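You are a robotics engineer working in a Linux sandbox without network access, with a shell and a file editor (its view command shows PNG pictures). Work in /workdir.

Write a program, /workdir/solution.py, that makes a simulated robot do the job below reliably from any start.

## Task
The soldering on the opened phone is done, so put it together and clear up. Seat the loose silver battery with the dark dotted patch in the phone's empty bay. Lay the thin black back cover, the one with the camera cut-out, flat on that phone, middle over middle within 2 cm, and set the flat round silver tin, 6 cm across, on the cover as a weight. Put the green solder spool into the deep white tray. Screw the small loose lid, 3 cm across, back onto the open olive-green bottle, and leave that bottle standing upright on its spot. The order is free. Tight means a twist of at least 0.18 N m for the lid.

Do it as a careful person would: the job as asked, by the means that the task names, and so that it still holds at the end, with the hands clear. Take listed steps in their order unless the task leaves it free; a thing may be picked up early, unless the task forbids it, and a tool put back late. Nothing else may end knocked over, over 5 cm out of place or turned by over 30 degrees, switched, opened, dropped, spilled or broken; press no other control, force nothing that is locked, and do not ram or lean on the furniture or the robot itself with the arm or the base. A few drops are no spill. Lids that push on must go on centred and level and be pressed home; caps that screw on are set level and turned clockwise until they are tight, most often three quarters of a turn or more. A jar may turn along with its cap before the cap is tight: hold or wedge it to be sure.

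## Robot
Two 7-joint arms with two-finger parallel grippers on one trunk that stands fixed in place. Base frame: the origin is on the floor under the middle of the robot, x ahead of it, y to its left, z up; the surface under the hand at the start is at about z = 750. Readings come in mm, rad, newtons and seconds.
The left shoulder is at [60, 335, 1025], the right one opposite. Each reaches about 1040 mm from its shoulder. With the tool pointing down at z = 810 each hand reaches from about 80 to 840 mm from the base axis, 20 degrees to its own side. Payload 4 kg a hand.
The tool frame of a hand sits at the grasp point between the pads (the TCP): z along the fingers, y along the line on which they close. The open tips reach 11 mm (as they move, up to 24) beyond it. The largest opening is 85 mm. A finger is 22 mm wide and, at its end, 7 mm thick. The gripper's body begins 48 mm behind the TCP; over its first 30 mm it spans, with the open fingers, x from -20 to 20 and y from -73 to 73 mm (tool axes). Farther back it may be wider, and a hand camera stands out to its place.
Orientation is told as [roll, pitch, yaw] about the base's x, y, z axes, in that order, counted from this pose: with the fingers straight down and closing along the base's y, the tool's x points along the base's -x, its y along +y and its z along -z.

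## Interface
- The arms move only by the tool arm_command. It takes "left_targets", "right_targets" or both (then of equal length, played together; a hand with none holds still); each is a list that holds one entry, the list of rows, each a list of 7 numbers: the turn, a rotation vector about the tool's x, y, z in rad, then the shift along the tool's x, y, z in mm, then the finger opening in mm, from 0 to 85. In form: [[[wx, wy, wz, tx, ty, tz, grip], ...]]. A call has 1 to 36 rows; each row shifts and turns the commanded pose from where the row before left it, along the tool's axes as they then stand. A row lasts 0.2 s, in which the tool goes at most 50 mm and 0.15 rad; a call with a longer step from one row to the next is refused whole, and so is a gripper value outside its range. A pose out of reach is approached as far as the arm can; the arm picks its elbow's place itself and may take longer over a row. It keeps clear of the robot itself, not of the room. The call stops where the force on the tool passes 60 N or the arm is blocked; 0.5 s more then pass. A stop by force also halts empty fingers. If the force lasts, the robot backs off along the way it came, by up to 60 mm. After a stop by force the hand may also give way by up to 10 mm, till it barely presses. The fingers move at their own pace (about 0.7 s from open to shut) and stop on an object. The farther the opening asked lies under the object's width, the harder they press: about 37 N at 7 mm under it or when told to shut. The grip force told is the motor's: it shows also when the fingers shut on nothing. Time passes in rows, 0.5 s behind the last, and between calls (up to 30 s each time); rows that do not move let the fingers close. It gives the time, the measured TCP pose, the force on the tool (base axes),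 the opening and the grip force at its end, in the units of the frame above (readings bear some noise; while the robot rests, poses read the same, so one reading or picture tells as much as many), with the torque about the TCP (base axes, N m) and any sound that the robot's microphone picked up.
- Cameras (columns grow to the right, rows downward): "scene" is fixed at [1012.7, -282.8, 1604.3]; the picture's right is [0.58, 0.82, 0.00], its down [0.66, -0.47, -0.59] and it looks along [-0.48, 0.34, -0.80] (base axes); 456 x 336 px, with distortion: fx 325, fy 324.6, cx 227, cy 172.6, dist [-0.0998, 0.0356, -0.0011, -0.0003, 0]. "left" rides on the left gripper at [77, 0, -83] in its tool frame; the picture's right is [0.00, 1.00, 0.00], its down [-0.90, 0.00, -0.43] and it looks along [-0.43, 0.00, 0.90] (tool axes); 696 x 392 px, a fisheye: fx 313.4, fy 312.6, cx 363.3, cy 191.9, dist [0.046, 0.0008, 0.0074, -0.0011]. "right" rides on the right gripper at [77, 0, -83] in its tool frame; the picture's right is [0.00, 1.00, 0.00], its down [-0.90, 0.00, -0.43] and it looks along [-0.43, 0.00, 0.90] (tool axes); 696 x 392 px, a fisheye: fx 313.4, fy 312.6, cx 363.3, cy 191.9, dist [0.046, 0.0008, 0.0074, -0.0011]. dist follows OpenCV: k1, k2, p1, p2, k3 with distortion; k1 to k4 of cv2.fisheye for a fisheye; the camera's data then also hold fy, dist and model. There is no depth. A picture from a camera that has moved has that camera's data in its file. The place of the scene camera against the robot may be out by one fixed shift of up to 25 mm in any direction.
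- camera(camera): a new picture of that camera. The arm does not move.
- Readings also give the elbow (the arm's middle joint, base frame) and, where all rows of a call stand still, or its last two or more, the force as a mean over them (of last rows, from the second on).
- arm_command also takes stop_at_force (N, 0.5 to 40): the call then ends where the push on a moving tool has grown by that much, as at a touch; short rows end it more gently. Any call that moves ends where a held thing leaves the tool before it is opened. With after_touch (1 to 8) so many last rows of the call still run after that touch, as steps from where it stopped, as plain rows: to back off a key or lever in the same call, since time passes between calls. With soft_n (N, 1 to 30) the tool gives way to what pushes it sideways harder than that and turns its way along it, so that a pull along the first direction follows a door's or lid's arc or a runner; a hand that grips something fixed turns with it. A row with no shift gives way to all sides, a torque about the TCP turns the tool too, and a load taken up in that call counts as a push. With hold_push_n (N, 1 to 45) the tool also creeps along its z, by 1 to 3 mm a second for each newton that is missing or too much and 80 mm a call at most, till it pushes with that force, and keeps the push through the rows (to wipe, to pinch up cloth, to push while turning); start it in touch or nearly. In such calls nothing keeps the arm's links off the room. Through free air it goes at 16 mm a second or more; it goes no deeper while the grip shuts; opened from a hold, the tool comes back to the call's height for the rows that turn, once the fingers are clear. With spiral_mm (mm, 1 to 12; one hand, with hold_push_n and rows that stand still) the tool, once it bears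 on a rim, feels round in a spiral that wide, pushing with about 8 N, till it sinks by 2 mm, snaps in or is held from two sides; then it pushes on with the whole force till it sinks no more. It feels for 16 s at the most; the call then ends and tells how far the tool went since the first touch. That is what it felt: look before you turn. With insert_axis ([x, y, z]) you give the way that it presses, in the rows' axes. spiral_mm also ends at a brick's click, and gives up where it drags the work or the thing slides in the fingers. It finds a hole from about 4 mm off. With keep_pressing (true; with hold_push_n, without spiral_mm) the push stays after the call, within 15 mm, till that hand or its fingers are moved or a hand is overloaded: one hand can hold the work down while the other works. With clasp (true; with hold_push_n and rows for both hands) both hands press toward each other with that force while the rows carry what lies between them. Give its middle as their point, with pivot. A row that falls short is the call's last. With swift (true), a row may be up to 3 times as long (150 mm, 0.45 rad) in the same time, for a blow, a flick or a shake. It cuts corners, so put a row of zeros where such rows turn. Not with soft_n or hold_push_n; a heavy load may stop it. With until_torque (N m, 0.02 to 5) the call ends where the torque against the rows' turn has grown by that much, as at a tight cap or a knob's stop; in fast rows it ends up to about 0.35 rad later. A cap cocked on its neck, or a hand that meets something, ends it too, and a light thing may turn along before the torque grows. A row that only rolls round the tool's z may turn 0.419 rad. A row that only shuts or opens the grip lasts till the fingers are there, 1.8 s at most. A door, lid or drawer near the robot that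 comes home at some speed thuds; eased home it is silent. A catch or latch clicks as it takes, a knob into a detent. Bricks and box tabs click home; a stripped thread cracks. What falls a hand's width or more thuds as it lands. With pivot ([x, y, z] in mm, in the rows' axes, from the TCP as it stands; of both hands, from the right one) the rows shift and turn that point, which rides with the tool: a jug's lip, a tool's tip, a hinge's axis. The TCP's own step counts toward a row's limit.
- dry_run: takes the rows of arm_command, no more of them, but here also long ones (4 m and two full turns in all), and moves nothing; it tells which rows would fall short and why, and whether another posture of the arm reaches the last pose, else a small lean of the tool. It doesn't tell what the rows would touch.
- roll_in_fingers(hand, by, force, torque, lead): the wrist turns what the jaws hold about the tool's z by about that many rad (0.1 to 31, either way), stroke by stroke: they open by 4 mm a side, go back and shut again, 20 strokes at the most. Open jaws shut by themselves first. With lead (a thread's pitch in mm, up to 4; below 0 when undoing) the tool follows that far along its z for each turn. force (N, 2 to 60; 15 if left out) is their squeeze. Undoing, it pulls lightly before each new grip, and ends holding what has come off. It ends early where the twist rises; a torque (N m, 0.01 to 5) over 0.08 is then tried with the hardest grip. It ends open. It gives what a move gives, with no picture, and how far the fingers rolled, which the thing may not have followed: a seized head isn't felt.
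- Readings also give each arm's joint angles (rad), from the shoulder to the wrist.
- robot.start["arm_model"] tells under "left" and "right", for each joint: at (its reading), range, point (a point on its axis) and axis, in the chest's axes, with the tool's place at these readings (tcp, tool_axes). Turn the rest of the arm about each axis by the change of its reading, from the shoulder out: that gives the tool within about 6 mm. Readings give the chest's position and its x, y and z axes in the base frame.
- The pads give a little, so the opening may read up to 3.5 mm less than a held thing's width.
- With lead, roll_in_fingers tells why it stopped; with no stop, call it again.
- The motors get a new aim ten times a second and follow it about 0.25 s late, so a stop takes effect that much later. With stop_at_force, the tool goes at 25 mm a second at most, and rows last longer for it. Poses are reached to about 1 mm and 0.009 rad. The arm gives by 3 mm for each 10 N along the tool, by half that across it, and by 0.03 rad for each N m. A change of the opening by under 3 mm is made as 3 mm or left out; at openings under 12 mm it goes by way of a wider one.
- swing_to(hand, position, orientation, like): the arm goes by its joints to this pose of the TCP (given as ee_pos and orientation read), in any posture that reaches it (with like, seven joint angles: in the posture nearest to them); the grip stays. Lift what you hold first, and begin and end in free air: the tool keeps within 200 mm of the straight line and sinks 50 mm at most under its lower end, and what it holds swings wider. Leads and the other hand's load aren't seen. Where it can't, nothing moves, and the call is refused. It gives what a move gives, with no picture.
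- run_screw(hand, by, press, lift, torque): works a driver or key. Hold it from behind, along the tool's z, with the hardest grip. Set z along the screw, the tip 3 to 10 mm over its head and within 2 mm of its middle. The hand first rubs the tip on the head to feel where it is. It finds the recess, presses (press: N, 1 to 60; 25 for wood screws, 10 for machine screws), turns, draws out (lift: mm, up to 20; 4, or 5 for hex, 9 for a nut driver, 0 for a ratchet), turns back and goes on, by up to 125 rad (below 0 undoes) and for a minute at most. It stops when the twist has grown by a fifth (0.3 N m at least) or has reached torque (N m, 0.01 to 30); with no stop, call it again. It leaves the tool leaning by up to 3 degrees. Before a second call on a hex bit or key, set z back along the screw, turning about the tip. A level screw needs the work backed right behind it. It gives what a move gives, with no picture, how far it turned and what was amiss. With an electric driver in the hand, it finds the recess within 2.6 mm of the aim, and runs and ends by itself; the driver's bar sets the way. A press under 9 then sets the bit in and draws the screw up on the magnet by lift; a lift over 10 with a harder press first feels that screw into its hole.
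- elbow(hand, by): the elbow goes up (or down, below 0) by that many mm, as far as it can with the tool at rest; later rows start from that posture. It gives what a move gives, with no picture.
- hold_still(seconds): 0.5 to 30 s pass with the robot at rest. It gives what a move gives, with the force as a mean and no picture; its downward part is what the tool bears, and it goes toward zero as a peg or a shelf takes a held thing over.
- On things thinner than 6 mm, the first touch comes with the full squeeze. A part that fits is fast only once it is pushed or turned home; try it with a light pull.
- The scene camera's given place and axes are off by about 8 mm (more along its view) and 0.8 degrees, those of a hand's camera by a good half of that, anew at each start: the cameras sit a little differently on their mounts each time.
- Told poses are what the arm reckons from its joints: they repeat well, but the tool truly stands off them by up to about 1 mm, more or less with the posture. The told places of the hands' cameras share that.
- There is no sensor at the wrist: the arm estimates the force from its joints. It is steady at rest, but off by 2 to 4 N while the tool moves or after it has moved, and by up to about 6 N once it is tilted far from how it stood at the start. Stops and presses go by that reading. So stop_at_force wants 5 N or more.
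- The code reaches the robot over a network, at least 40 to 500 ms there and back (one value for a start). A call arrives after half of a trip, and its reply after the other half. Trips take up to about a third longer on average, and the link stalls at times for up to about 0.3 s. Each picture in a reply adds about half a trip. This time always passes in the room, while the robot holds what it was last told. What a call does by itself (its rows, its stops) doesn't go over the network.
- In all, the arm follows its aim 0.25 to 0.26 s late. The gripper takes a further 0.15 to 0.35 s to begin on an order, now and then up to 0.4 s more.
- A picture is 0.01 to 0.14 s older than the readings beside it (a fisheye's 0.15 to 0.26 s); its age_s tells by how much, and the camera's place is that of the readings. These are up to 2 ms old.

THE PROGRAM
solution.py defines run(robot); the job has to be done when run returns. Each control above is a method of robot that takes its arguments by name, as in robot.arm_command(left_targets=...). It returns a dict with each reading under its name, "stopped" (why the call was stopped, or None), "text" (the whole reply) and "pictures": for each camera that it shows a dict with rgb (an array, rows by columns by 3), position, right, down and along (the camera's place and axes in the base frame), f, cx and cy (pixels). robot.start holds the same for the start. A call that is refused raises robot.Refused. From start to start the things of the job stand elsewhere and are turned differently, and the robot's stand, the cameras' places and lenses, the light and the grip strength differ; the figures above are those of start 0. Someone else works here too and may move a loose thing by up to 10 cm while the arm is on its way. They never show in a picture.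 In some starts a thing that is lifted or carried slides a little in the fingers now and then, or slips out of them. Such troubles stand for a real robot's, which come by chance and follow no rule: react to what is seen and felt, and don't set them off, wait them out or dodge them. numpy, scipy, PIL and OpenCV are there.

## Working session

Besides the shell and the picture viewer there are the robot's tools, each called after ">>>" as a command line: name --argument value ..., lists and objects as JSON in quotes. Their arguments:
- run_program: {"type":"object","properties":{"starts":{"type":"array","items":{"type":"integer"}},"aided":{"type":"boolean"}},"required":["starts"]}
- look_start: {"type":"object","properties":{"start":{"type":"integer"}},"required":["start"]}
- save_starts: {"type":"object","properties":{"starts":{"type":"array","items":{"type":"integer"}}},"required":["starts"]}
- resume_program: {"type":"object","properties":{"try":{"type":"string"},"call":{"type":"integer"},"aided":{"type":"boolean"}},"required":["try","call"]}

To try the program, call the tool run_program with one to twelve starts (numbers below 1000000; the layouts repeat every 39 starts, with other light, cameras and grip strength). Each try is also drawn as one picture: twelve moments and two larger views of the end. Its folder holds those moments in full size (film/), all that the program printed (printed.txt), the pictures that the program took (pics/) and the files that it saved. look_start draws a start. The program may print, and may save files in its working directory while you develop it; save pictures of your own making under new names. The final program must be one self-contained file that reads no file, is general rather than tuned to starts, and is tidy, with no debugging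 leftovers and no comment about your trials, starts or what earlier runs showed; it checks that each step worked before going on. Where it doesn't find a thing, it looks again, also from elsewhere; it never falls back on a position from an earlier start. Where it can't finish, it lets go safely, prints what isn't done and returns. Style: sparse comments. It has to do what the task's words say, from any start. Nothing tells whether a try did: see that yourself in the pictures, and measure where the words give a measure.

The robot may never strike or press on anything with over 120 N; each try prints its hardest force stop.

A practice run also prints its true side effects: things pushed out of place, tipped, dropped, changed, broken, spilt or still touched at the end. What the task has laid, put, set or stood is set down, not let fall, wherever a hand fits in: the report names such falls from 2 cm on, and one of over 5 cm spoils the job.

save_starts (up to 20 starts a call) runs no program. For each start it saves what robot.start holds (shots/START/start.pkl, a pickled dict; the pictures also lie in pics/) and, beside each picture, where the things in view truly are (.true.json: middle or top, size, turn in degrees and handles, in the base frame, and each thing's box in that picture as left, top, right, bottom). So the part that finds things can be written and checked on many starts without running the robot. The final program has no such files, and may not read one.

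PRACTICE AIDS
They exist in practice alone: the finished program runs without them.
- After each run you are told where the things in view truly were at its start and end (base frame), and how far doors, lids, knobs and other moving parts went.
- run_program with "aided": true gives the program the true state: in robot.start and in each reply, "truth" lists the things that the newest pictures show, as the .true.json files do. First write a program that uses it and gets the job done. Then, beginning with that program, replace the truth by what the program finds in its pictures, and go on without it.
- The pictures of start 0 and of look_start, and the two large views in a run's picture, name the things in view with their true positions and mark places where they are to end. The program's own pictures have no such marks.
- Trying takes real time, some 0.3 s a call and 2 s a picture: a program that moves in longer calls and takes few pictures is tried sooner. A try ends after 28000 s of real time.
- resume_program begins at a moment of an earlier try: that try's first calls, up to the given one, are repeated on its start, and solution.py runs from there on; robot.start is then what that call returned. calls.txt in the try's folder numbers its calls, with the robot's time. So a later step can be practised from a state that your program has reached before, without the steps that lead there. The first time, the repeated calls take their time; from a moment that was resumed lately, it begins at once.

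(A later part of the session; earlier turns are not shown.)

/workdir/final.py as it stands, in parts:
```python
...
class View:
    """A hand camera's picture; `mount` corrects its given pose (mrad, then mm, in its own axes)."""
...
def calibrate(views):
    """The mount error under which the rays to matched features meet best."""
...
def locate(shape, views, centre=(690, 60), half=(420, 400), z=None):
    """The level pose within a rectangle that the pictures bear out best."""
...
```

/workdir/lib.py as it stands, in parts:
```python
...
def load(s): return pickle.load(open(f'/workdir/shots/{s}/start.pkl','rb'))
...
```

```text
truly, at the end (base frame, mm): phone battery bay top [374.0, -105.0, 755.0], turned -90.0 degrees; back cover middle [374.0, -87.0, 762.0], turned -90.0 degrees; opened phone middle [374.0, -87.0, 756.0], turned -90.0 degrees; alcohol pad tin middle [373.0, -88.0, 770.0], turned 107.0 degrees; solder spool middle [737.0, -219.0, 767.0], turned -171.0 degrees; white tray top [738.0, -219.0, 753.0], turned -98.0 degrees; flux bottle middle [687.0, 180.0, 791.0], turned -126.0 degrees; lid middle [687.0, 180.0, 831.0], turned 140.0 degrees; heating plate switch middle [595.0, 420.0, 773.0], slid to -0.0 (shut 0.0, open 8.0); job sheet middle [464.0, 290.0, 752.0], its own corners [[405.0, 355.0, 750.0], [385.0, 252.0, 752.0], [522.0, 224.0, 752.0], [543.0, 327.0, 752.0]], 100% lying open; mouse pad middle [456.0, 215.0, 751.0], turned -90.0 degrees; toothbrush middle [755.0, 290.0, 758.0], turned -86.0 degrees; secondary mouse button middle [405.0, 259.0, 771.0], turned to -0.0 degrees (shut 0.0, open 2.0); heating plate middle [660.0, 500.0, 790.0], turned -90.0 degrees; computer mouse middle [376.0, 276.0, 771.0], turned -91.0 degrees; cleaning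 sponge middle [750.0, 150.0, 761.0]
truly, parts that move: lamp head turns from 0 (shut) to 50 (open) degrees: -0 at the start, -0 to -0 on the way, -0 at the end; mouse wheel turns from 0 (shut) to 360 (open) degrees: -0 at the start, -0 to -0 on the way, -0 at the end; secondary mouse button turns from 0 (shut) to 2 (open) degrees: -0 at the start, -0 to -0 on the way, -0 at the end; primary mouse button turns from 0 (shut) to 2 (open) degrees: -0 at the start, -0 to -0 on the way, -0 at the end; heating plate switch slides from 0 (shut) to 8 (open) mm: -0 at the start, -0 to -0 on the way, -0 at the end; heat dial turns from 0 (shut) to 180 (open) degrees: 0 at the start, 0 to 0 on the way, 0 at the end; holder jaw slides from 0 (shut) to 35 (open) mm: -0 at the start, -0 to -0 on the way, -0 at the end; tweezers leg turns from 0 (shut) to 4 (open) degrees: -0 at the start, -0 to -0 on the way, -0 at the end
seat_battery: the left arm did not get there (stopped in row 3 (left hand): the held thing left the tool; the commanded pose is now the measured one)
seat_battery: the left arm did not get there (stopped in row 16 (left hand): the held thing left the tool; the commanded pose is now the measured one)
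seat_battery: the left arm did not get there (stopped in row 3 (left hand): the held thing left the tool; the commanded pose is now the measured one)
All done.
t 416.6

start 110: the program ran to its end; ended at 380 s after 213 calls; force stops 0; side effects: none; picture: runs/037_start110/film.png
truly, at the start (base frame, mm): phone battery middle [600.0, 230.0, 754.0], turned -90.0 degrees; phone battery bay top [424.0, -55.0, 755.0], turned -90.0 degrees; back cover middle [550.0, 53.0, 765.0], turned -85.0 degrees; opened phone middle [424.0, -37.0, 756.0], turned -90.0 degrees; alcohol pad tin middle [892.0, 199.0, 757.0], turned -66.0 degrees; solder spool middle [526.0, 205.0, 765.0], turned -89.0 degrees; white tray top [729.0, -183.0, 753.0], turned -90.0 degrees; flux bottle middle [776.0, 27.0, 791.0], turned 30.0 degrees; lamp head middle [471.0, -280.0, 1115.0], turned to -0.0 degrees (shut 0.0, open 50.0); mouse wheel middle [454.0, 326.0, 777.0], turned to -0.0 degrees (shut 0.0, open 360.0); secondary mouse button middle [455.0, 309.0, 771.0], turned to -0.0 degrees (shut 0.0, open 2.0); gooseneck lamp middle [511.0, -331.0, 947.0], turned -90.0 degrees; primary mouse button middle [456.0, 343.0, 771.0], turned to -0.0 degrees (shut 0.0, open 2.0); computer mouse middle [426.0, 326.0, 771.0], turned -91.0 degrees; mouse pad middle [506.0, 265.0, 751.0], turned -90.0 degrees; connector bracket middle [433.0, 204.0, 753.0], turned -140.0 degrees
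truly, at the end (base frame, mm): phone battery bay top [425.0, -56.0, 755.0], turned -90.0 degrees; back cover middle [425.0, -37.0, 762.0], turned -90.0 degrees; opened phone middle [425.0, -37.0, 756.0], turned -90.0 degrees; alcohol pad tin middle [423.0, -36.0, 770.0], turned -102.0 degrees; solder spool middle [729.0, -183.0, 767.0], turned -72.0 degrees; white tray top [729.0, -183.0, 753.0], turned -90.0 degrees; flux bottle middle [777.0, 27.0, 791.0], turned 30.0 degrees; lid middle [777.0, 27.0, 831.0], turned 110.0 degrees; desolder wick reel middle [643.0, 50.0, 766.0], turned -80.0 degrees; board holder middle [615.0, 74.0, 764.0], turned -90.0 degrees; rosin pot middle [629.0, -32.0, 758.0], turned -90.0 degrees; sim card middle [618.0, -4.0, 753.0], turned -98.0 degrees; cleaning sponge middle [800.0, 200.0, 761.0]; cap of the black glue tube middle [636.0, -109.0, 770.0], turned 26.0 degrees; phone case middle [512.0, 56.0, 758.0], turned -85.0 degrees; lid middle [1000.0, 100.0, 860.0], turned -90.0 degrees
truly, parts that move: lamp head turns from 0 (shut) to 50 (open) degrees: -0 at the start, -0 to -0 on the way, -0 at the end; mouse wheel turns from 0 (shut) to 360 (open) degrees: -0 at the start, -0 to -0 on the way, -0 at the end; secondary mouse button turns from 0 (shut) to 2 (open) degrees: -0 at the start, -0 to -0 on the way, -0 at the end; primary mouse button turns from 0 (shut) to 2 (open) degrees: -0 at the start, -0 to -0 on the way, -0 at the end; holder jaw slides from 0 (shut) to 35 (open) mm: -0 at the start, -0 to -0 on the way, -0 at the end; heating plate switch slides from 0 (shut) to 8 (open) mm: -0 at the start, -0 to -0 on the way, -0 at the end; fan rotor turns from 0 (shut) to 360 (open) degrees: 0 at the start, 0 to 0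 on the way, 0 at the end; fan switch slides from 0 (shut) to 6 (open) mm: -0 at the start, -0 to -0 on the way, -0 at the end
seat_battery: the left arm did not get there (stopped in row 10 (left hand): the held thing left the tool; the commanded pose is now the measured one)
All done.
t 379.5

start 111: the program ran to its end; ended at 421 s after 194 calls; force stops 0; side effects: none; picture: runs/037_start111/film.png
truly, at the start (base frame, mm): phone battery middle [600.0, 180.0, 754.0], turned -90.0 degrees; phone battery bay top [424.0, -105.0, 755.0], turned -90.0 degrees; back cover middle [550.0, 3.0, 765.0], turned -85.0 degrees; opened phone middle [424.0, -87.0, 756.0], turned -90.0 degrees; alcohol pad tin middle [732.0, 127.0, 757.0], turned 9.0 degrees; solder spool middle [482.0, 151.0, 765.0], turned -23.0 degrees; white tray top [745.0, -193.0, 753.0], turned -92.0 degrees; flux bottle middle [716.0, 44.0, 791.0], turned 4.0 degrees; lamp head middle [471.0, -330.0, 1115.0], turned to -0.0 degrees (shut 0.0, open 50.0); gooseneck lamp middle [511.0, -381.0, 947.0], turned -90.0 degrees; secondary mouse button middle [455.0, 259.0, 771.0], turned to -0.0 degrees (shut 0.0, open 2.0); precision screwdriver middle [459.0, -233.0, 762.0], turned 15.0 degrees; tweezers middle [470.0, -228.0, 755.0], turned -130.0 degrees; opening pick middle [501.0, -154.0, 753.0], turned -123.0 degrees; computer mouse middle [426.0, 276.0, 771.0], turned -91.0 degrees; tweezers leg middle [478.0, -225.0, 755.0], turned to -0.0 degrees (shut 0.0, open 4.0)
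truly, at the end (base frame, mm): phone battery bay top [423.0, -107.0, 755.0], turned -90.0 degrees; back cover middle [423.0, -88.0, 762.0], turned -90.0 degrees; opened phone middle [423.0, -88.0, 756.0], turned -90.0 degrees; alcohol pad tin middle [423.0, -87.0, 770.0], turned 7.0 degrees; solder spool middle [745.0, -194.0, 767.0], turned 12.0 degrees; white tray top [745.0, -193.0, 753.0], turned -92.0 degrees; flux bottle middle [717.0, 44.0, 791.0], turned 5.0 degrees; lid middle [717.0, 44.0, 831.0], turned 133.0 degrees; desolder wick reel middle [643.0, 0.0, 766.0], turned -80.0 degrees; board holder middle [615.0, 24.0, 764.0], turned -90.0 degrees; holder jaw middle [615.0, -17.0, 767.0], slid to -0.0 (shut 0.0, open 35.0); sim card middle [618.0, -54.0, 753.0], turned -98.0 degrees; cleaning sponge middle [800.0, 150.0, 761.0]; rosin pot middle [629.0, -82.0, 758.0], turned -90.0 degrees; phone case middle [512.0, 6.0, 758.0], turned -85.0 degrees; sim card holder middle [498.0, 15.0, 755.0], turned -85.0 degrees
truly, parts that move: lamp head turns from 0 (shut) to 50 (open) degrees: -0 at the start, -0 to -0 on the way, -0 at the end; secondary mouse button turns from 0 (shut) to 2 (open) degrees: -0 at the start, -0 to -0 on the way, -0 at the end; tweezers leg turns from 0 (shut) to 4 (open) degrees: -0 at the start, -0 to -0 on the way, -0 at the end; primary mouse button turns from 0 (shut) to 2 (open) degrees: -0 at the start, -0 to -0 on the way, -0 at the end; heating plate switch slides from 0 (shut) to 8 (open) mm: -0 at the start, -0 to -0 on the way, -0 at the end; mouse wheel turns from 0 (shut) to 360 (open) degrees: -0 at the start, -0 to -0 on the way, -0 at the end; holder jaw slides from 0 (shut) to 35 (open) mm: -0 at the start, -0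 to -0 on the way, -0 at the end; heat dial turns from 0 (shut) to 180 (open) degrees: 0 at the start, 0 to 0 on the way, 0 at the end
All done.
t 420.9

start 112: the program ran to its end; ended at 756 s after 390 calls; force stops 0; side effects: none; picture: runs/037_start112/film.png
truly, at the start (base frame, mm): phone battery middle [545.0, 208.0, 754.0], turned 106.0 degrees; phone battery bay top [424.0, -55.0, 755.0], turned -90.0 degrees; back cover middle [550.0, 53.0, 765.0], turned -85.0 degrees; opened phone middle [424.0, -37.0, 756.0], turned -90.0 degrees; alcohol pad tin middle [838.0, 85.0, 757.0], turned 60.0 degrees; solder spool middle [391.0, 218.0, 765.0], turned -156.0 degrees; white tray top [791.0, -126.0, 753.0], turned 67.0 degrees; flux bottle middle [709.0, 116.0, 791.0], turned -99.0 degrees; lamp head middle [471.0, -280.0, 1115.0], turned to -0.0 degrees (shut 0.0, open 50.0); gooseneck lamp middle [511.0, -331.0, 947.0], turned -90.0 degrees; precision screwdriver middle [459.0, -183.0, 762.0], turned 15.0 degrees; tweezers middle [470.0, -178.0, 755.0], turned -130.0 degrees; tweezers leg middle [478.0, -175.0, 755.0], turned to -0.0 degrees (shut 0.0, open 4.0); secondary mouse button middle [455.0, 309.0, 771.0], turned to -0.0 degrees (shut 0.0, open 2.0); opening pick middle [501.0, -104.0, 753.0], turned -123.0 degrees; fan rotor middle [543.0, -258.0, 782.0], turned to 0.0 degrees (shut 0.0, open 360.0)
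truly, at the end (base frame, mm): phone battery middle [423.0, -56.0, 757.0], turned -90.0 degrees; phone battery bay top [424.0, -56.0, 755.0], turned -90.0 degrees; back cover middle [550.0, 53.0, 765.0], turned -85.0 degrees; opened phone middle [424.0, -37.0, 756.0], turned -90.0 degrees; alcohol pad tin middle [838.0, 85.0, 757.0], turned 60.0 degrees; solder spool middle [793.0, -127.0, 767.0], turned -42.0 degrees; white tray top [791.0, -126.0, 753.0], turned 67.0 degrees; flux bottle middle [711.0, 117.0, 791.0], turned -98.0 degrees; lid middle [711.0, 117.0, 831.0], turned 48.0 degrees; desolder wick reel middle [643.0, 50.0, 766.0], turned -80.0 degrees; board holder middle [615.0, 74.0, 764.0], turned -90.0 degrees; holder jaw middle [615.0, 33.0, 767.0], slid to -0.0 (shut 0.0, open 35.0); sim card middle [618.0, -4.0, 753.0], turned -98.0 degrees; cleaning sponge middle [800.0, 200.0, 761.0]; rosin pot middle [629.0, -32.0, 758.0], turned -90.0 degrees; phone case middle [512.0, 56.0, 758.0], turned -85.0 degrees
truly, parts that move: lamp head turns from 0 (shut) to 50 (open) degrees: -0 at the start, -0 to -0 on the way, -0 at the end; tweezers leg turns from 0 (shut) to 4 (open) degrees: -0 at the start, -0 to -0 on the way, -0 at the end; secondary mouse button turns from 0 (shut) to 2 (open) degrees: -0 at the start, -0 to -0 on the way, -0 at the end; fan rotor turns from 0 (shut) to 360 (open) degrees: 0 at the start, 0 to 0 on the way, 0 at the end; primary mouse button turns from 0 (shut) to 2 (open) degrees: -0 at the start, -0 to -0 on the way, -0 at the end; mouse wheel turns from 0 (shut) to 360 (open) degrees: -0 at the start, -0 to -0 on the way, -0 at the end; holder jaw slides from 0 (shut) to 35 (open) mm: -0 at the start, -0 to -0 on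 the way, -0 at the end; heating plate switch slides from 0 (shut) to 8 (open) mm: -0 at the start, -0 to -0 on the way, -0 at the end
seat_battery: the left arm did not get there (stopped in row 3 (left hand): the held thing left the tool; the commanded pose is now the measured one)
seat_battery: the left arm did not get there (stopped in row 10 (left hand): the held thing left the tool; the commanded pose is now the measured one)
seat_battery: the fingers did not get round the battery
seat_battery: the fingers did not get round the battery
seat_battery: it found no way there; nothing moved
seat_battery: it found no way there; nothing moved
seat_battery: it found no way there; nothing moved
seat_battery: it found no way there; nothing moved
seat_battery: it found no way there; nothing moved
seat_battery: it found no way there; nothing moved
seat_battery: it found no way there; nothing moved
seat_battery: it found no way there; nothing moved
close_bottle: the left arm did not get there (stopped in row 6 (left hand): the held thing left the tool; the commanded pose is now the measured one)
return_bottle: the left arm did not get there (stopped in row 5 (left hand): the held thing left the tool; the commanded pose is now the measured one)
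Not done: battery into its bay; cover onto the phone; tin onto the cover
t 756.1

start 113: the program ran to its end; ended at 427 s after 187 calls; force stops 0; side effects: none; picture: runs/037_start113/film.png
truly, at the start (base frame, mm): phone battery middle [600.0, 280.0, 754.0], turned -90.0 degrees; phone battery bay top [424.0, -5.0, 755.0], turned -90.0 degrees; back cover middle [550.0, 103.0, 765.0], turned -85.0 degrees; opened phone middle [424.0, 13.0, 756.0], turned -90.0 degrees; alcohol pad tin middle [865.0, 346.0, 757.0], turned -95.0 degrees; solder spool middle [521.0, 237.0, 765.0], turned -97.0 degrees; white tray top [788.0, -65.0, 753.0], turned 70.0 degrees; flux bottle middle [712.0, 191.0, 791.0], turned -104.0 degrees; lamp head middle [471.0, -230.0, 1115.0], turned to -0.0 degrees (shut 0.0, open 50.0); precision screwdriver middle [459.0, -133.0, 762.0], turned 15.0 degrees; tweezers middle [470.0, -128.0, 755.0], turned -130.0 degrees; tweezers leg middle [478.0, -125.0, 755.0], turned to -0.0 degrees (shut 0.0, open 4.0); opening pick middle [501.0, -54.0, 753.0], turned -123.0 degrees; mouse wheel middle [454.0, 376.0, 777.0], turned to -0.0 degrees (shut 0.0, open 360.0); crumpled tissue middle [554.0, -72.0, 763.0]; primary mouse button middle [456.0, 393.0, 771.0], turned to -0.0 degrees (shut 0.0, open 2.0)
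truly, at the end (base frame, mm): phone battery bay top [425.0, -6.0, 755.0], turned -90.0 degrees; back cover middle [425.0, 12.0, 762.0], turned -90.0 degrees; opened phone middle [425.0, 12.0, 756.0], turned -90.0 degrees; alcohol pad tin middle [425.0, 13.0, 770.0], turned -143.0 degrees; solder spool middle [789.0, -64.0, 767.0], turned -40.0 degrees; white tray top [788.0, -65.0, 753.0], turned 70.0 degrees; flux bottle middle [712.0, 191.0, 791.0], turned -103.0 degrees; lid middle [712.0, 191.0, 831.0], turned 179.0 degrees; mouse pad middle [506.0, 315.0, 751.0], turned -90.0 degrees; job sheet middle [514.0, 390.0, 752.0], its own corners [[456.0, 455.0, 750.0], [435.0, 352.0, 752.0], [572.0, 324.0, 752.0], [593.0, 427.0, 752.0]], 100% lying open; secondary mouse button middle [455.0, 359.0, 771.0], turned to -0.0 degrees (shut 0.0, open 2.0); primary mouse button middle [456.0, 393.0, 771.0], turned to -0.0 degrees (shut 0.0, open 2.0); board holder middle [615.0, 124.0, 764.0], turned -90.0 degrees; cleaning sponge middle [800.0, 250.0, 761.0]; desolder wick reel middle [643.0, 100.0, 766.0], turned -80.0 degrees; computer mouse middle [426.0, 376.0, 771.0], turned -91.0 degrees
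truly, parts that move: lamp head turns from 0 (shut) to 50 (open) degrees: -0 at the start, -0 to -0 on the way, -0 at the end; tweezers leg turns from 0 (shut) to 4 (open) degrees: -0 at the start, -0 to -0 on the way, -0 at the end; mouse wheel turns from 0 (shut) to 360 (open) degrees: -0 at the start, -0 to -0 on the way, -0 at the end; primary mouse button turns from 0 (shut) to 2 (open) degrees: -0 at the start, -0 to -0 on the way, -0 at the end; secondary mouse button turns from 0 (shut) to 2 (open) degrees: -0 at the start, -0 to -0 on the way, -0 at the end; heating plate switch slides from 0 (shut) to 8 (open) mm: -0 at the start, -0 to -0 on the way, -0 at the end; holder jaw slides from 0 (shut) to 35 (open) mm: -0 at the start, -0 to -0 on the way, -0 at the end; fan switch slides from 0 (shut) to 6 (open) mm: -0 at the start, -0 to -0 on the way, -0 at the end
All done.
t 426.5

start 114: the program did not end by itself; ended at 85 s after 43 calls; force stops 0; side effects: none; picture: runs/037_start114/film.png
truly, at the start (base frame, mm): phone battery middle [616.0, 221.0, 754.0], turned -71.0 degrees; phone battery bay top [424.0, -55.0, 755.0], turned -90.0 degrees; back cover middle [550.0, 53.0, 765.0], turned -85.0 degrees; opened phone middle [424.0, -37.0, 756.0], turned -90.0 degrees; alcohol pad tin middle [747.0, 10.0, 757.0], turned -119.0 degrees; solder spool middle [493.0, 230.0, 765.0], turned -110.0 degrees; white tray top [729.0, -183.0, 753.0], turned -90.0 degrees; flux bottle middle [932.0, 42.0, 791.0], turned 2.0 degrees; lamp head middle [471.0, -280.0, 1115.0], turned to -0.0 degrees (shut 0.0, open 50.0); gooseneck lamp middle [511.0, -331.0, 947.0], turned -90.0 degrees; mouse wheel middle [454.0, 326.0, 777.0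], turned to -0.0 degrees (shut 0.0, open 360.0); secondary mouse button middle [455.0, 309.0, 771.0], turned to -0.0 degrees (shut 0.0, open 2.0); primary mouse button middle [456.0, 343.0, 771.0], turned to -0.0 degrees (shut 0.0, open 2.0); fan rotor middle [543.0, -258.0, 782.0], turned to 0.0 degrees (shut 0.0, open 360.0); mouse pad middle [506.0, 265.0, 751.0], turned -90.0 degrees; computer mouse middle [426.0, 326.0, 771.0], turned -91.0 degrees
truly, at the end (base frame, mm): phone battery middle [616.0, 221.0, 754.0], turned -71.0 degrees; phone battery bay top [424.0, -55.0, 755.0], turned -90.0 degrees; back cover middle [550.0, 53.0, 765.0], turned -85.0 degrees; opened phone middle [424.0, -37.0, 756.0], turned -90.0 degrees; alcohol pad tin middle [747.0, 10.0, 757.0], turned -119.0 degrees; solder spool middle [726.0, -182.0, 767.0], turned -104.0 degrees; white tray top [729.0, -183.0, 753.0], turned -90.0 degrees; flux bottle middle [932.0, 42.0, 791.0], turned 2.0 degrees; opening pick middle [501.0, -104.0, 753.0], turned -123.0 degrees; silicone repair mat middle [507.0, -77.0, 753.0], turned -90.0 degrees; sim card holder middle [498.0, 65.0, 755.0], turned -85.0 degrees; phone case middle [512.0, 56.0, 758.0], turned -85.0 degrees; lid middle [410.0, 100.0, 758.0], turned -90.0 degrees; tweezers middle [470.0, -178.0, 755.0], turned -130.0 degrees; tweezers leg middle [478.0, -175.0, 755.0], turned to -0.0 degrees (shut 0.0, open 4.0); crumpled tissue middle [554.0, -122.0, 763.0]
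truly, parts that move: lamp head turns from 0 (shut) to 50 (open) degrees: -0 at the start, -0 to -0 on the way, -0 at the end; mouse wheel turns from 0 (shut) to 360 (open) degrees: -0 at the start, -0 to -0 on the way, -0 at the end; secondary mouse button turns from 0 (shut) to 2 (open) degrees: -0 at the start, -0 to -0 on the way, -0 at the end; primary mouse button turns from 0 (shut) to 2 (open) degrees: -0 at the start, -0 to -0 on the way, -0 at the end; fan rotor turns from 0 (shut) to 360 (open) degrees: 0 at the start, 0 to 0 on the way, 0 at the end; holder jaw slides from 0 (shut) to 35 (open) mm: -0 at the start, -0 to -0 on the way, -0 at the end; heating plate switch slides from 0 (shut) to 8 (open) mm: -0 at the start, -0 to -0 on the way, -0 at the end; heat dial turns from 0 (shut) to 180 (open) degrees: 0 at the start, 0 to 0 on the way, 0 at the end
```

```bash
cd /workdir; ls runs/037_start114; cat runs/037_start114/printed.txt; tail -5 runs/037_start114/calls.txt | cut -c1-400; echo; grep -n "=====\|!!!!!" runs/037_start108/trace.txt | cut -c1-160 | head -20; awk '/===== seat_battery/{f=1} f{print}' runs/037_start108/trace.txt | cut -c1-210 | head -110
```

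```text
calls.txt
film
film.png
pics
printed.txt
solution.py
39 79.1 s camera
40 80.4 s arm_command
41 83.1 s arm_command
42 84.6 s arm_command
43 84.7 s camera

1:===== prepare
30:===== stow_spool
54:===== seat_battery
95:!!!!! let_go the left arm did not get there (stopped in row 4 (left hand): the held thing left the tool; the commanded pose is now the measured one)
141:!!!!! let_go the fingers did not get round the battery
196:!!!!! let_go the fingers did not get round the battery
205:!!!!! let_go it found no way there; nothing moved
214:!!!!! let_go it found no way there; nothing moved
223:!!!!! let_go it found no way there; nothing moved
232:!!!!! let_go it found no way there; nothing moved
241:!!!!! let_go it found no way there; nothing moved
250:!!!!! let_go it found no way there; nothing moved
259:!!!!! let_go it found no way there; nothing moved
268:!!!!! let_go it found no way there; nothing moved
277:!!!!! let_go it found no way there; nothing moved
279:===== close_bottle
331:===== return_bottle
===== seat_battery
40 t84 l go<fly<survey [739.2, -48.9, 894.9] F [-0.3, 0.8, -0.7] g 68.8 q    
41 t87 l go<fly<survey [525.8, 247.3, 940.6] F [0.6, 0.1, -1.1] g 85.1 q    
42 t88 l go<fly<survey [526.0, 247.4, 940.6] F [0.7, 0.2, -1.3] g 85.1 q    
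43   pic ['survey', 'search']
44 t92 l go<fly<survey [455.1, -11.9, 932.2] F [1.3, 0.3, 1.8] g 85.1 q    
45 t94 l go<fly<survey [455.0, -12.5, 933.3] F [2.2, 0.1, 1.9] g 85.1 q    
46   pic ['survey', 'search']
47 t96 l go<fly<survey [669.2, -95.9, 960.8] F [-0.8, 1.5, -0.1] g 85.1 q    
48 t98 l go<fly<survey [669.1, -95.8, 960.9] F [-0.5, 1.2, -0.2] g 85.1 q    
49   pic ['survey', 'search']
50 t100 l go<fly<survey [721.1, 68.6, 941.3] F [0.6, -0.8, -3.3] g 85.1 q    
51 t101 l go<fly<survey [722.0, 68.8, 941.6] F [1.0, -1.3, -3.2] g 85.1 q    
52   pic ['survey', 'search']
53 t103 l go<fly<survey [709.1, 250.0, 964.8] F [0.1, -1.1, -0.5] g 85.1 q    
54 t104 l go<fly<survey [709.2, 250.3, 964.5] F [-0.1, -1.1, -0.8] g 85.1 q    
55   pic ['survey', 'search']
56 t107 l go<fly<survey [535.7, 86.5, 935.2] F [3.2, 0.2, 0.0] g 85.1 q    
57 t109 l go<fly<survey [535.8, 86.0, 935.0] F [3.0, 0.1, 0.0] g 85.1 q    
58   pic ['survey', 'search']
     LOC phone 6 0.93 [424.2  11.2] -89.7 z758.0  err [ 0.2 -1.8] 0.3 ztrue [752.0, 760.0] tilt 0 
     LOC phone 6 0.91 [428.8  11.6] -89.7 z766.0  err [ 4.8 -1.4] 0.3 ztrue [752.0, 760.0] tilt 0 
     LOC phone 6 0.85 [430.6  12.4] -89.9 z774.0  err [ 6.6 -0.6] 0.1 ztrue [752.0, 760.0] tilt 0 LOW
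     SET phone 6 0.93 [425.3  11.5] -89.7 z761.7  err [ 1.3 -1.5] 0.3 ztrue [752.0, 760.0] tilt 0 
     SET phone 6 0.93 [427.9  11.7] -89.3 z763.7 [-2.  3.] err [ 3.9 -1.3] 0.7 ztrue [752.0, 760.0] tilt 0 
     SET phone 6 0.93 [427.6  11.6] -89.5 z762.8 [-1.  4.] err [ 3.6 -1.4] 0.5 ztrue [752.0, 760.0] tilt 0 
59 t123 l go<fly<visit [425.6, 12.6, 895.7] F [0.2, 0.2, 0.4] g 85.1 q    
60 t125 l go<fly<visit [425.6, 12.5, 833.2] F [0.7, -1.2, 0.1] g 85.1 q    
61   pic ['visit', 'inspect_phone']
     LOC phone 1 0.98 [424.3  12.5] -89.8 z761.7  err [ 0.3 -0.5] 0.2 ztrue [752.0, 760.0] tilt 0 
     LOC phone 1 0.98 [424.9  11.3] -89.7 z761.7  err [ 0.9 -1.7] 0.3 ztrue [752.0, 760.0] tilt 0 
62 t129 l go<fly<visit [425.3, 13.1, 897.0] F [2.1, -0.7, 0.1] g 85.1 q    
63 t135 l go<fly<visit [626.8, 251.6, 896.4] F [-1.9, -0.7, -1.4] g 75.2 q    
64 t136 l go<fly<visit [625.9, 251.9, 840.3] F [-1.3, 1.8, 0.3] g 75.2 q    
65   pic ['visit', 'pick']
     LOC battery 1 0.96 [626.4 252.2] 88.5 z756.0  err [2.4 0.2] 0.5 ztrue [752.0, 756.0] tilt 0 
66 t138 l go<pick<lay [627.1, 253.0, 801.8] F [0.6, -0.8, 0.4] g 75.2 q    
67 t142 l touch<pick<lay [626.6, 253.3, 766.8] F [1.2, -0.4, 1.2] g 75.5 q  stopped in row 17 (left hand): the force on the tool changed by as muc  
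68 t143 l go<pick<lay [626.2, 251.7, 769.5] F [1.5, -0.6, -0.4] g 75.2 q    
69 t145 l set_grip<grip<pick [626.3, 251.9, 770.7] F [4.2, -0.3, 1.2] g 64.6 q    
70 t146 l go<carry<carry_round [626.0, 251.2, 814.2] F [0.7, -1.3, -0.5] g 54.1 q  stopped in row 4 (left hand): the held thing left the tool; the comman  
!!!!! let_go the left arm did not get there (stopped in row 4 (left hand): the held thing left the tool; the commanded pose is now the measured one)
71 t147 l set_grip<let_go<let_go [626.0, 251.4, 814.4] F [0.8, -1.3, -0.2] g 74.9 q    
72 t149 l go<draw_back<let_go [625.9, 250.9, 884.7] F [-0.6, 1.3, -1.4] g 74.9 q    
73 t150 l go<draw_back<let_go [626.0, 251.0, 884.5] F [-0.6, 1.1, -1.4] g 84.8 q    
74 t151 l go<fly<look_round [626.5, 251.2, 895.6] F [0.2, 1.0, -1.2] g 84.8 q    
75 t154 l go<fly<look_round [571.8, 170.2, 925.5] F [0.2, 1.5, -1.6] g 84.8 q    
76 t156 l go<fly<look_round [571.9, 170.4, 925.4] F [0.2, 1.5, -1.6] g 84.8 q    
77   pic ['look_round', 'search']
78 t158 l go<fly<look_round [598.0, 344.4, 924.9] F [-0.2, 0.8, 0.0] g 84.8 q    
79 t160 l go<fly<look_round [597.7, 343.8, 925.9] F [-0.4, 0.9, 0.1] g 84.8 q    
80   pic ['look_round', 'search']
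     LOC battery 2 0.90 [626.6 250.8] 88.3 z755.0  err [ 2.6 -1.2] 0.3 ztrue [752.0, 756.0] tilt 0 
     LOC battery 2 0.89 [627.2 251. ] 87.9 z763.0  err [ 3.2 -1. ] -0.1 ztrue [752.0, 756.0] tilt 0 
     LOC battery 2 0.79 [627.8 249. ] 87.1 z771.0  err [ 3.8 -3. ] -0.9 ztrue [752.0, 756.0] tilt 0 LOW
     SET battery 2 0.90 [626.8 251.2] 88.6 z758.7 [-2. -1.] err [ 2.8 -0.8] 0.6 ztrue [752.0, 756.0] tilt 0 
     SET battery 2 0.90 [626.8 251.1] 88.3 z757.6 [-1.  5.] err [ 2.8 -0.9] 0.3 ztrue [752.0, 756.0] tilt 0 
     SET battery 2 0.85 [627.2 250. ] 89.0 z765.3 [-7.  1.] err [ 3.2 -2. ] 1.0 ztrue [752.0, 756.0] tilt 0 
81 t165 l go<fly<visit [424.9, 11.3, 895.4] F [1.2, 0.5, -0.1] g 84.8 q    
82 t166 l go<fly<visit [424.9, 11.8, 832.1] F [1.5, 0.1, 0.1] g 84.8 q    
83   pic ['visit', 'inspect_phone']
     LOC phone 1 0.98 [424.9  11.3] -89.7 z761.7  err [ 0.9 -1.7] 0.3 ztrue [752.0, 760.0] tilt 0 
84 t168 l go<fly<visit [425.1, 11.9, 895.6] F [2.6, -0.1, -0.1] g 84.8 q    
85 t174 l go<fly<visit [626.1, 251.5, 895.0] F [0.6, 1.2, 1.5] g 74.9 q    
86 t176 l go<fly<visit [626.1, 251.5, 840.2] F [1.9, 1.0, 0.5] g 74.9 q    
87   pic ['visit', 'pick']
     LOC battery 1 0.94 [627.2 252.7] 88.1 z757.6  err [3.2 0.7] 0.1 ztrue [752.0, 756.0] tilt 0 
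88 t177 l go<pick<lay [627.3, 252.8, 801.6] F [-0.6, 1.9, 1.4] g 74.9 q    
89 t181 l touch<pick<lay [629.5, 253.1, 768.3] F [-0.1, 1.0, 2.7] g 75.2 q  stopped in row 17 (left hand): the force on the tool changed by as muc  
90 t182 l go<pick<lay [626.0, 253.1, 769.9] F [0.4, 1.1, -0.7] g 74.9 q    
91 t184 l set_grip<grip<pick [629.3, 253.0, 774.8] F [2.4, 0.6, 5.6] g 56.3 q    
92 t185 l set_grip<pick<lay [629.4, 253.0, 775.0] F [0.9, 0.6, -0.4] g 75.2 q    
93 t187 l go<draw_back<pick [632.6, 254.7, 839.6] F [1.2, 1.8, -0.9] g 74.9 q    
94 t188 l go<draw_back<pick [632.7, 254.8, 840.1] F [0.2, 0.4, -0.3] g 84.8 q    
95 t189 l go<fly<look_round [632.5, 254.5, 895.3] F [-0.4, -0.1, 0.1] g 84.8 q    
96 t192 l go<fly<look_round [573.0, 171.4, 926.5] F [1.4, 0.2, -1.5] g 85.1 q    
97 t194 l go<fly<look_round [573.4, 171.8, 926.6] F [1.3, 0.4, -1.5] g 85.1 q    
98   pic ['look_round', 'search']
99 t197 l go<fly<look_round [598.8, 344.9, 925.7] F [0.4, 0.5, 0.5] g 84.8 q    
100 t199 l go<fly<look_round [598.5, 346.0, 925.7] F [0.2, 0.0, 1.0] g 85.1 q    
101   pic ['look_round', 'search']
     LOC battery 2 0.91 [625.2 250.9] 88.5 z755.0  err [ 2.2 -1.1] 0.5 ztrue [752.0, 756.0] tilt 0 
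     LOC battery 2 0.90 [625.8 251.1] 87.9 z763.0  err [ 2.8 -0.9] -0.1 ztrue [752.0, 756.0] tilt 0 
     LOC battery 2 0.80 [626.6 249.3] 87.5 z771.0  err [ 3.6 -2.7] -0.5 ztrue [752.0, 756.0] tilt 0 LOW
     SET battery 2 0.92 [625.3 251.1] 88.5 z758.4 [-1.  2.] err [ 2.3 -0.9] 0.5 ztrue [752.0, 756.0] tilt 0 
     SET battery 2 0.92 [625.3 251.2] 88.5 z758.5 [-2.  3.] err [ 2.3 -0.8] 0.5 ztrue [752.0, 756.0] tilt 0 
     SET battery 2 0.86 [626.3 250.1] 88.3 z766.1 [-7.  1.] err [ 3.3 -1.9] 0.3 ztrue [752.0, 756.0] tilt 0 
!!!!! let_go the fingers did not get round the battery
102 t202 l set_grip<let_go<let_go [598.5, 346.0, 925.7] F [0.1, 0.0, 0.6] g 85.1 q    
103 t205 l go<fly<visit [424.7, 11.3, 896.7] F [1.6, 0.3, -1.8] g 84.8 q    
104 t207 l go<fly<visit [423.9, 11.7, 833.5] F [1.4, 0.8, 0.0] g 84.8 q    
105   pic ['visit', 'inspect_phone']
     LOC phone 1 0.98 [424.7  11.5] -89.7 z761.7  err [ 0.7 -1.5] 0.3 ztrue [752.0, 760.0] tilt 0 
106 t208 l go<fly<visit [423.5, 12.2, 897.3] F [2.0, -0.4, -0.9] g 84.8 q    
107 t214 l go<fly<visit [624.5, 251.1, 895.2] F [-0.1, -0.3, 0.3] g 74.9 q    
108 t216 l go<fly<visit [625.0, 251.2, 842.3] F [0.3, 0.7, -1.1] g 74.9 q    
109   pic ['visit', 'pick']
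     LOC battery 1 0.96 [625.3 252.8] 88.1 z758.5  err [2.3 0.8] 0.1 ztrue [752.0, 756.0] tilt 0 
110 t217 l go<pick<lay [624.7, 252.7, 803.6] F [2.0, -2.0, -0.4] g 74.9 q    
111 t221 l touch<pick<lay [626.8, 252.7, 770.2] F [0.5, 0.8, 1.4] g 75.2 q  stopped in row 16 (left hand): the force on the tool changed by as muc  
112 t222 l go<pick<lay [623.6, 252.7, 771.2] F [1.0, 0.8, 0.0] g 74.9 q    
113 t224 l set_grip<grip<pick [627.5, 252.6, 776.0] F [4.4, 1.0, 3.1] g 56.3 q    
114 t226 l set_grip<pick<lay [627.6, 252.6, 776.3] F [1.8, 1.5, -1.2] g 75.2 q    
115 t227 l go<draw_back<pick [635.2, 253.7, 845.2] F [2.3, 0.3, 0.1] g 75.2 q    
116 t229 l go<draw_back<pick [634.1, 253.5, 844.0] F [1.6, 0.1, -0.1] g 85.1 q    
117 t230 l go<fly<look_round [633.2, 252.9, 893.6] F [-1.2, -0.6, -1.3] g 85.1 q    
118 t233 l go<fly<look_round [571.1, 170.4, 924.7] F [1.8, 0.2, -2.3] g 85.1 q    
119 t234 l go<fly<look_round [571.1, 170.9, 924.7] F [1.8, 0.6, -1.9] g 85.1 q    
120   pic ['look_round', 'search']
121 t237 l go<fly<look_round [596.5, 344.9, 925.4] F [2.2, -0.5, 0.3] g 85.1 q    
```

```bash
cd /workdir && sed -n 190,216p runs/037_start108/trace.txt | cut -c1-220; echo ------; grep -n "=====\|!!!!!" runs/037_start112/trace.txt | cut -c1-120 | head -8; ls -la runs/037_start114 runs/037_start114/pics | head -60; cat runs/037_start114/calls.txt | tr '\n' ';'; free -m; nproc
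```

```text
     LOC battery 6 0.73 [1000.4 -203.6] 90.0 z755.0  err [ 380.4 -455.6] 2.0 ztrue [752.0, 756.0] tilt 0 LOW
     LOC battery 6 0.75 [ 993.8 -194.2] 90.2 z763.0  err [ 373.8 -446.2] 2.2 ztrue [752.0, 756.0] tilt 0 LOW
     LOC battery 6 0.73 [ 986.8 -187.8] 90.2 z771.0  err [ 366.8 -439.8] 2.2 ztrue [752.0, 756.0] tilt 0 LOW
     SET battery 6 0.75 [ 998.7 -199.3] 88.9 z757.6  err [ 378.7 -451.3] 0.9 ztrue [752.0, 756.0] tilt 0 LOW
     SET battery 6 0.76 [ 994.7 -195.1] 88.9 z761.9  err [ 374.7 -447.1] 0.9 ztrue [752.0, 756.0] tilt 0 LOW
     SET battery 6 0.75 [ 987.7 -188.8] 89.5 z769.3  err [ 367.7 -440.8] 1.5 ztrue [752.0, 756.0] tilt 0 LOW
!!!!! let_go the fingers did not get round the battery
142 t274 l set_grip<let_go<let_go [534.9, 85.4, 933.2] F [2.5, 0.7, 0.9] g 85.1 q    
143 t280 l go<fly<visit [424.1, 11.1, 894.8] F [-0.8, -1.2, 1.0] g 85.1 q    
144 t281 l go<fly<visit [423.8, 12.2, 831.6] F [1.1, -0.4, -0.9] g 85.1 q    
145   pic ['visit', 'inspect_phone']
     LOC phone 1 0.98 [424.5  11.5] -89.7 z761.7  err [ 0.5 -1.5] 0.3 ztrue [752.0, 760.0] tilt 0 
146 t283 l go<fly<visit [423.4, 12.4, 895.5] F [1.0, -1.2, -1.1] g 85.1 q    
147 t286 l go<fly<visit [589.4, -34.3, 893.1] F [-0.4, 0.0, 0.0] g 75.2 q    
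148 t291 l go<fly<visit [587.9, -32.8, 913.8] F [1.4, 1.3, -0.1] g 75.2 q    
!!!!! let_go it found no way there; nothing moved
149 t292 l set_grip<let_go<let_go [587.9, -32.6, 913.6] F [1.4, 1.3, 0.0] g 85.1 q    
150 t295 l go<fly<visit [423.8, 11.1, 894.4] F [0.0, 0.3, 1.5] g 85.1 q    
151 t297 l go<fly<visit [424.1, 10.8, 831.0] F [0.8, 1.0, -0.3] g 85.1 q    
152   pic ['visit', 'inspect_phone']
     LOC phone 1 0.98 [424.9  11.1] -89.5 z761.7  err [ 0.9 -1.9] 0.5 ztrue [752.0, 760.0] tilt 0 
153 t299 l go<fly<visit [423.6, 10.4, 895.2] F [1.2, 0.1, 1.9] g 85.1 q    
154 t301 l go<fly<visit [591.7, -36.1, 895.2] F [0.6, 0.1, -1.3] g 75.2 q    
155 t306 l go<fly<visit [589.7, -34.0, 914.1] F [1.7, 0.4, -2.2] g 75.2 q    
!!!!! let_go it found no way there; nothing moved
156 t307 l set_grip<let_go<let_go [589.9, -34.1, 914.3] F [1.8, 0.4, -2.3] g 85.1 q    
157 t310 l go<fly<visit [424.3, 11.9, 895.3] F [1.9, -0.1, -0.8] g 85.1 q    
------
1:===== prepare
30:===== stow_spool
54:===== seat_battery
71:!!!!! let_go the left arm did not get there (stopped in row 3 (left hand): the held thing left the tool; the commande
105:!!!!! let_go the left arm did not get there (stopped in row 10 (left hand): the held thing left the tool; the comman
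164:!!!!! let_go the fingers did not get round the battery
232:!!!!! let_go the fingers did not get round the battery
241:!!!!! let_go it found no way there; nothing moved
runs/037_start114:
total 1568
drwxr-xr-x   4 agent agent    4096 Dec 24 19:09 .
drwxr-xr-x 117 agent agent    4096 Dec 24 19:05 ..
-rw-r--r--   1 agent agent     874 Jan  1  1970 calls.txt
drwxr-xr-x   2 agent agent    4096 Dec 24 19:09 film
-rw-r--r--   1 agent agent 1518841 Jan  1  1970 film.png
drwxr-xr-x   2 agent agent    4096 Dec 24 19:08 pics
-rw-r--r--   1 agent agent       0 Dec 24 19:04 printed.txt
-rw-r--r--   1 agent agent   65394 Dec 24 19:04 solution.py

runs/037_start114/pics:
total 5112
drwxr-xr-x 2 agent agent   4096 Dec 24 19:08 .
drwxr-xr-x 4 agent agent   4096 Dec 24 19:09 ..
-rw-r--r-- 1 agent agent    267 Jan  1  1970 000_left.json
-rw-r--r-- 1 agent agent 380041 Jan  1  1970 000_left.png
-rw-r--r-- 1 agent agent    267 Jan  1  1970 000_right.json
-rw-r--r-- 1 agent agent 406944 Jan  1  1970 000_right.png
-rw-r--r-- 1 agent agent    275 Jan  1  1970 000_scene.json
-rw-r--r-- 1 agent agent 263566 Jan  1  1970 000_scene.png
-rw-r--r-- 1 agent agent    270 Jan  1  1970 007_left.json
-rw-r--r-- 1 agent agent 394372 Jan  1  1970 007_left.png
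-rw-r--r-- 1 agent agent    275 Jan  1  1970 010_left.json
-rw-r--r-- 1 agent agent 399710 Jan  1  1970 010_left.png
-rw-r--r-- 1 agent agent    276 Jan  1  1970 014_left.json
-rw-r--r-- 1 agent agent 392478 Jan  1  1970 014_left.png
-rw-r--r-- 1 agent agent    275 Jan  1  1970 018_left.json
-rw-r--r-- 1 agent agent 343131 Jan  1  1970 018_left.png
-rw-r--r-- 1 agent agent    272 Jan  1  1970 021_left.json
-rw-r--r-- 1 agent agent 304763 Jan  1  1970 021_left.png
-rw-r--r-- 1 agent agent    275 Jan  1  1970 025_left.json
-rw-r--r-- 1 agent agent 381748 Jan  1  1970 025_left.png
-rw-r--r-- 1 agent agent    273 Jan  1  1970 029_left.json
-rw-r--r-- 1 agent agent 394607 Jan  1  1970 029_left.png
-rw-r--r-- 1 agent agent    276 Jan  1  1970 038_left.json
-rw-r--r-- 1 agent agent 375639 Jan  1  1970 038_left.png
-rw-r--r-- 1 agent agent    276 Jan  1  1970 047_left.json
-rw-r--r-- 1 agent agent 370036 Jan  1  1970 047_left.png
-rw-r--r-- 1 agent agent    275 Jan  1  1970 048_left.json
-rw-r--r-- 1 agent agent 376359 Jan  1  1970 048_left.png
-rw-r--r-- 1 agent agent    271 Jan  1  1970 053_left.json
-rw-r--r-- 1 agent agent 358305 Jan  1  1970 053_left.png
1 1.0 s arm_command;2 8.9 s swing_to;3 12.8 s swing_to;4 14.3 s arm_command;5 14.4 s camera;6 18.0 s arm_command;7 19.2 s arm_command;8 19.4 s camera;9 21.3 s arm_command;10 22.6 s arm_command;11 22.8 s camera;12 24.5 s arm_command;13 25.7 s arm_command;14 25.9 s camera;15 27.6 s arm_command;16 28.9 s arm_command;17 29.0 s camera;18 31.8 s arm_command;19 33.1 s arm_command;20 33.3 s camera;21 51.3 s arm_command;22 52.7 s arm_command;23 52.9 s camera;24 54.0 s arm_command;25 58.8 s arm_command;26 59.6 s arm_command;27 61.1 s arm_command;28 62.8 s arm_command;29 66.7 s arm_command;30 66.8 s camera;31 68.4 s arm_command;32 70.0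 s arm_command;33 71.1 s arm_command;34 74.5 s arm_command;35 75.8 s arm_command;36 77.2 s arm_command;37 78.5 s arm_command;38 78.6 s camera;39 79.1 s camera;40 80.4 s arm_command;41 83.1 s arm_command;42 84.6 s arm_command;43 84.7 s camera;               total        used        free      shared  buff/cache   available
Mem:            3984         362        3170          13         681        3622
Swap:              0           0           0
2
```

```bash
cd /workdir && dmesg 2>&1 | tail -5; cat /sys/fs/cgroup/memory.max /sys/fs/cgroup/memory.peak /sys/fs/cgroup/memory.events 2>&1; cat > m1.py <<'E'
import pickle,resource,time,numpy as np,sys
import final as F
def rss(): return resource.getrusage(resource.RUSAGE_SELF).ru_maxrss//1024
print('import',rss())
L=pickle.load(open('runs/037_start113/log.pkl','rb')); print('log',rss())
shots=[(r['pictures']['left'],85) for n,k,r in L if n=='camera'][:6]
del L
t=time.process_time(); m=F.calibrate([F.View(*s) for s in shots]); print('calib',rss(),time.process_time()-t,m)
V=[F.View(*s,m,(200,200,200)) for s in shots]
for sh in (F.BOTTLE,F.TRAY,F.PHONE,F.LID):
    t=time.process_time(); F.locate(sh,V); print(sh.name,rss(),time.process_time()-t)
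E
python m1.py; ls -la runs/037_start113/log.pkl; du -sh runs; df -h /workdir | tail -1
```

```text
bash: line 178: dmesg: command not found
cat: /sys/fs/cgroup/memory.max: No such file or directory
cat: /sys/fs/cgroup/memory.peak: No such file or directory
cat: /sys/fs/cgroup/memory.events: No such file or directory
import 90
log 125
calib 429 2.032701298 [ -2.01908747  -6.29764487   1.19659691   0.36171078   0.90385213
 -10.7961222 ]
bottle 429 0.48922994100000006
tray 429 1.674435113
phone 429 2.347111323
lid 429 0.5374298079999997
-rw-r--r-- 1 agent agent 31577557 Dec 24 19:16 runs/037_start113/log.pkl
6.7G	runs
/dev/vda        252G  8.2G   73G  11% /
```

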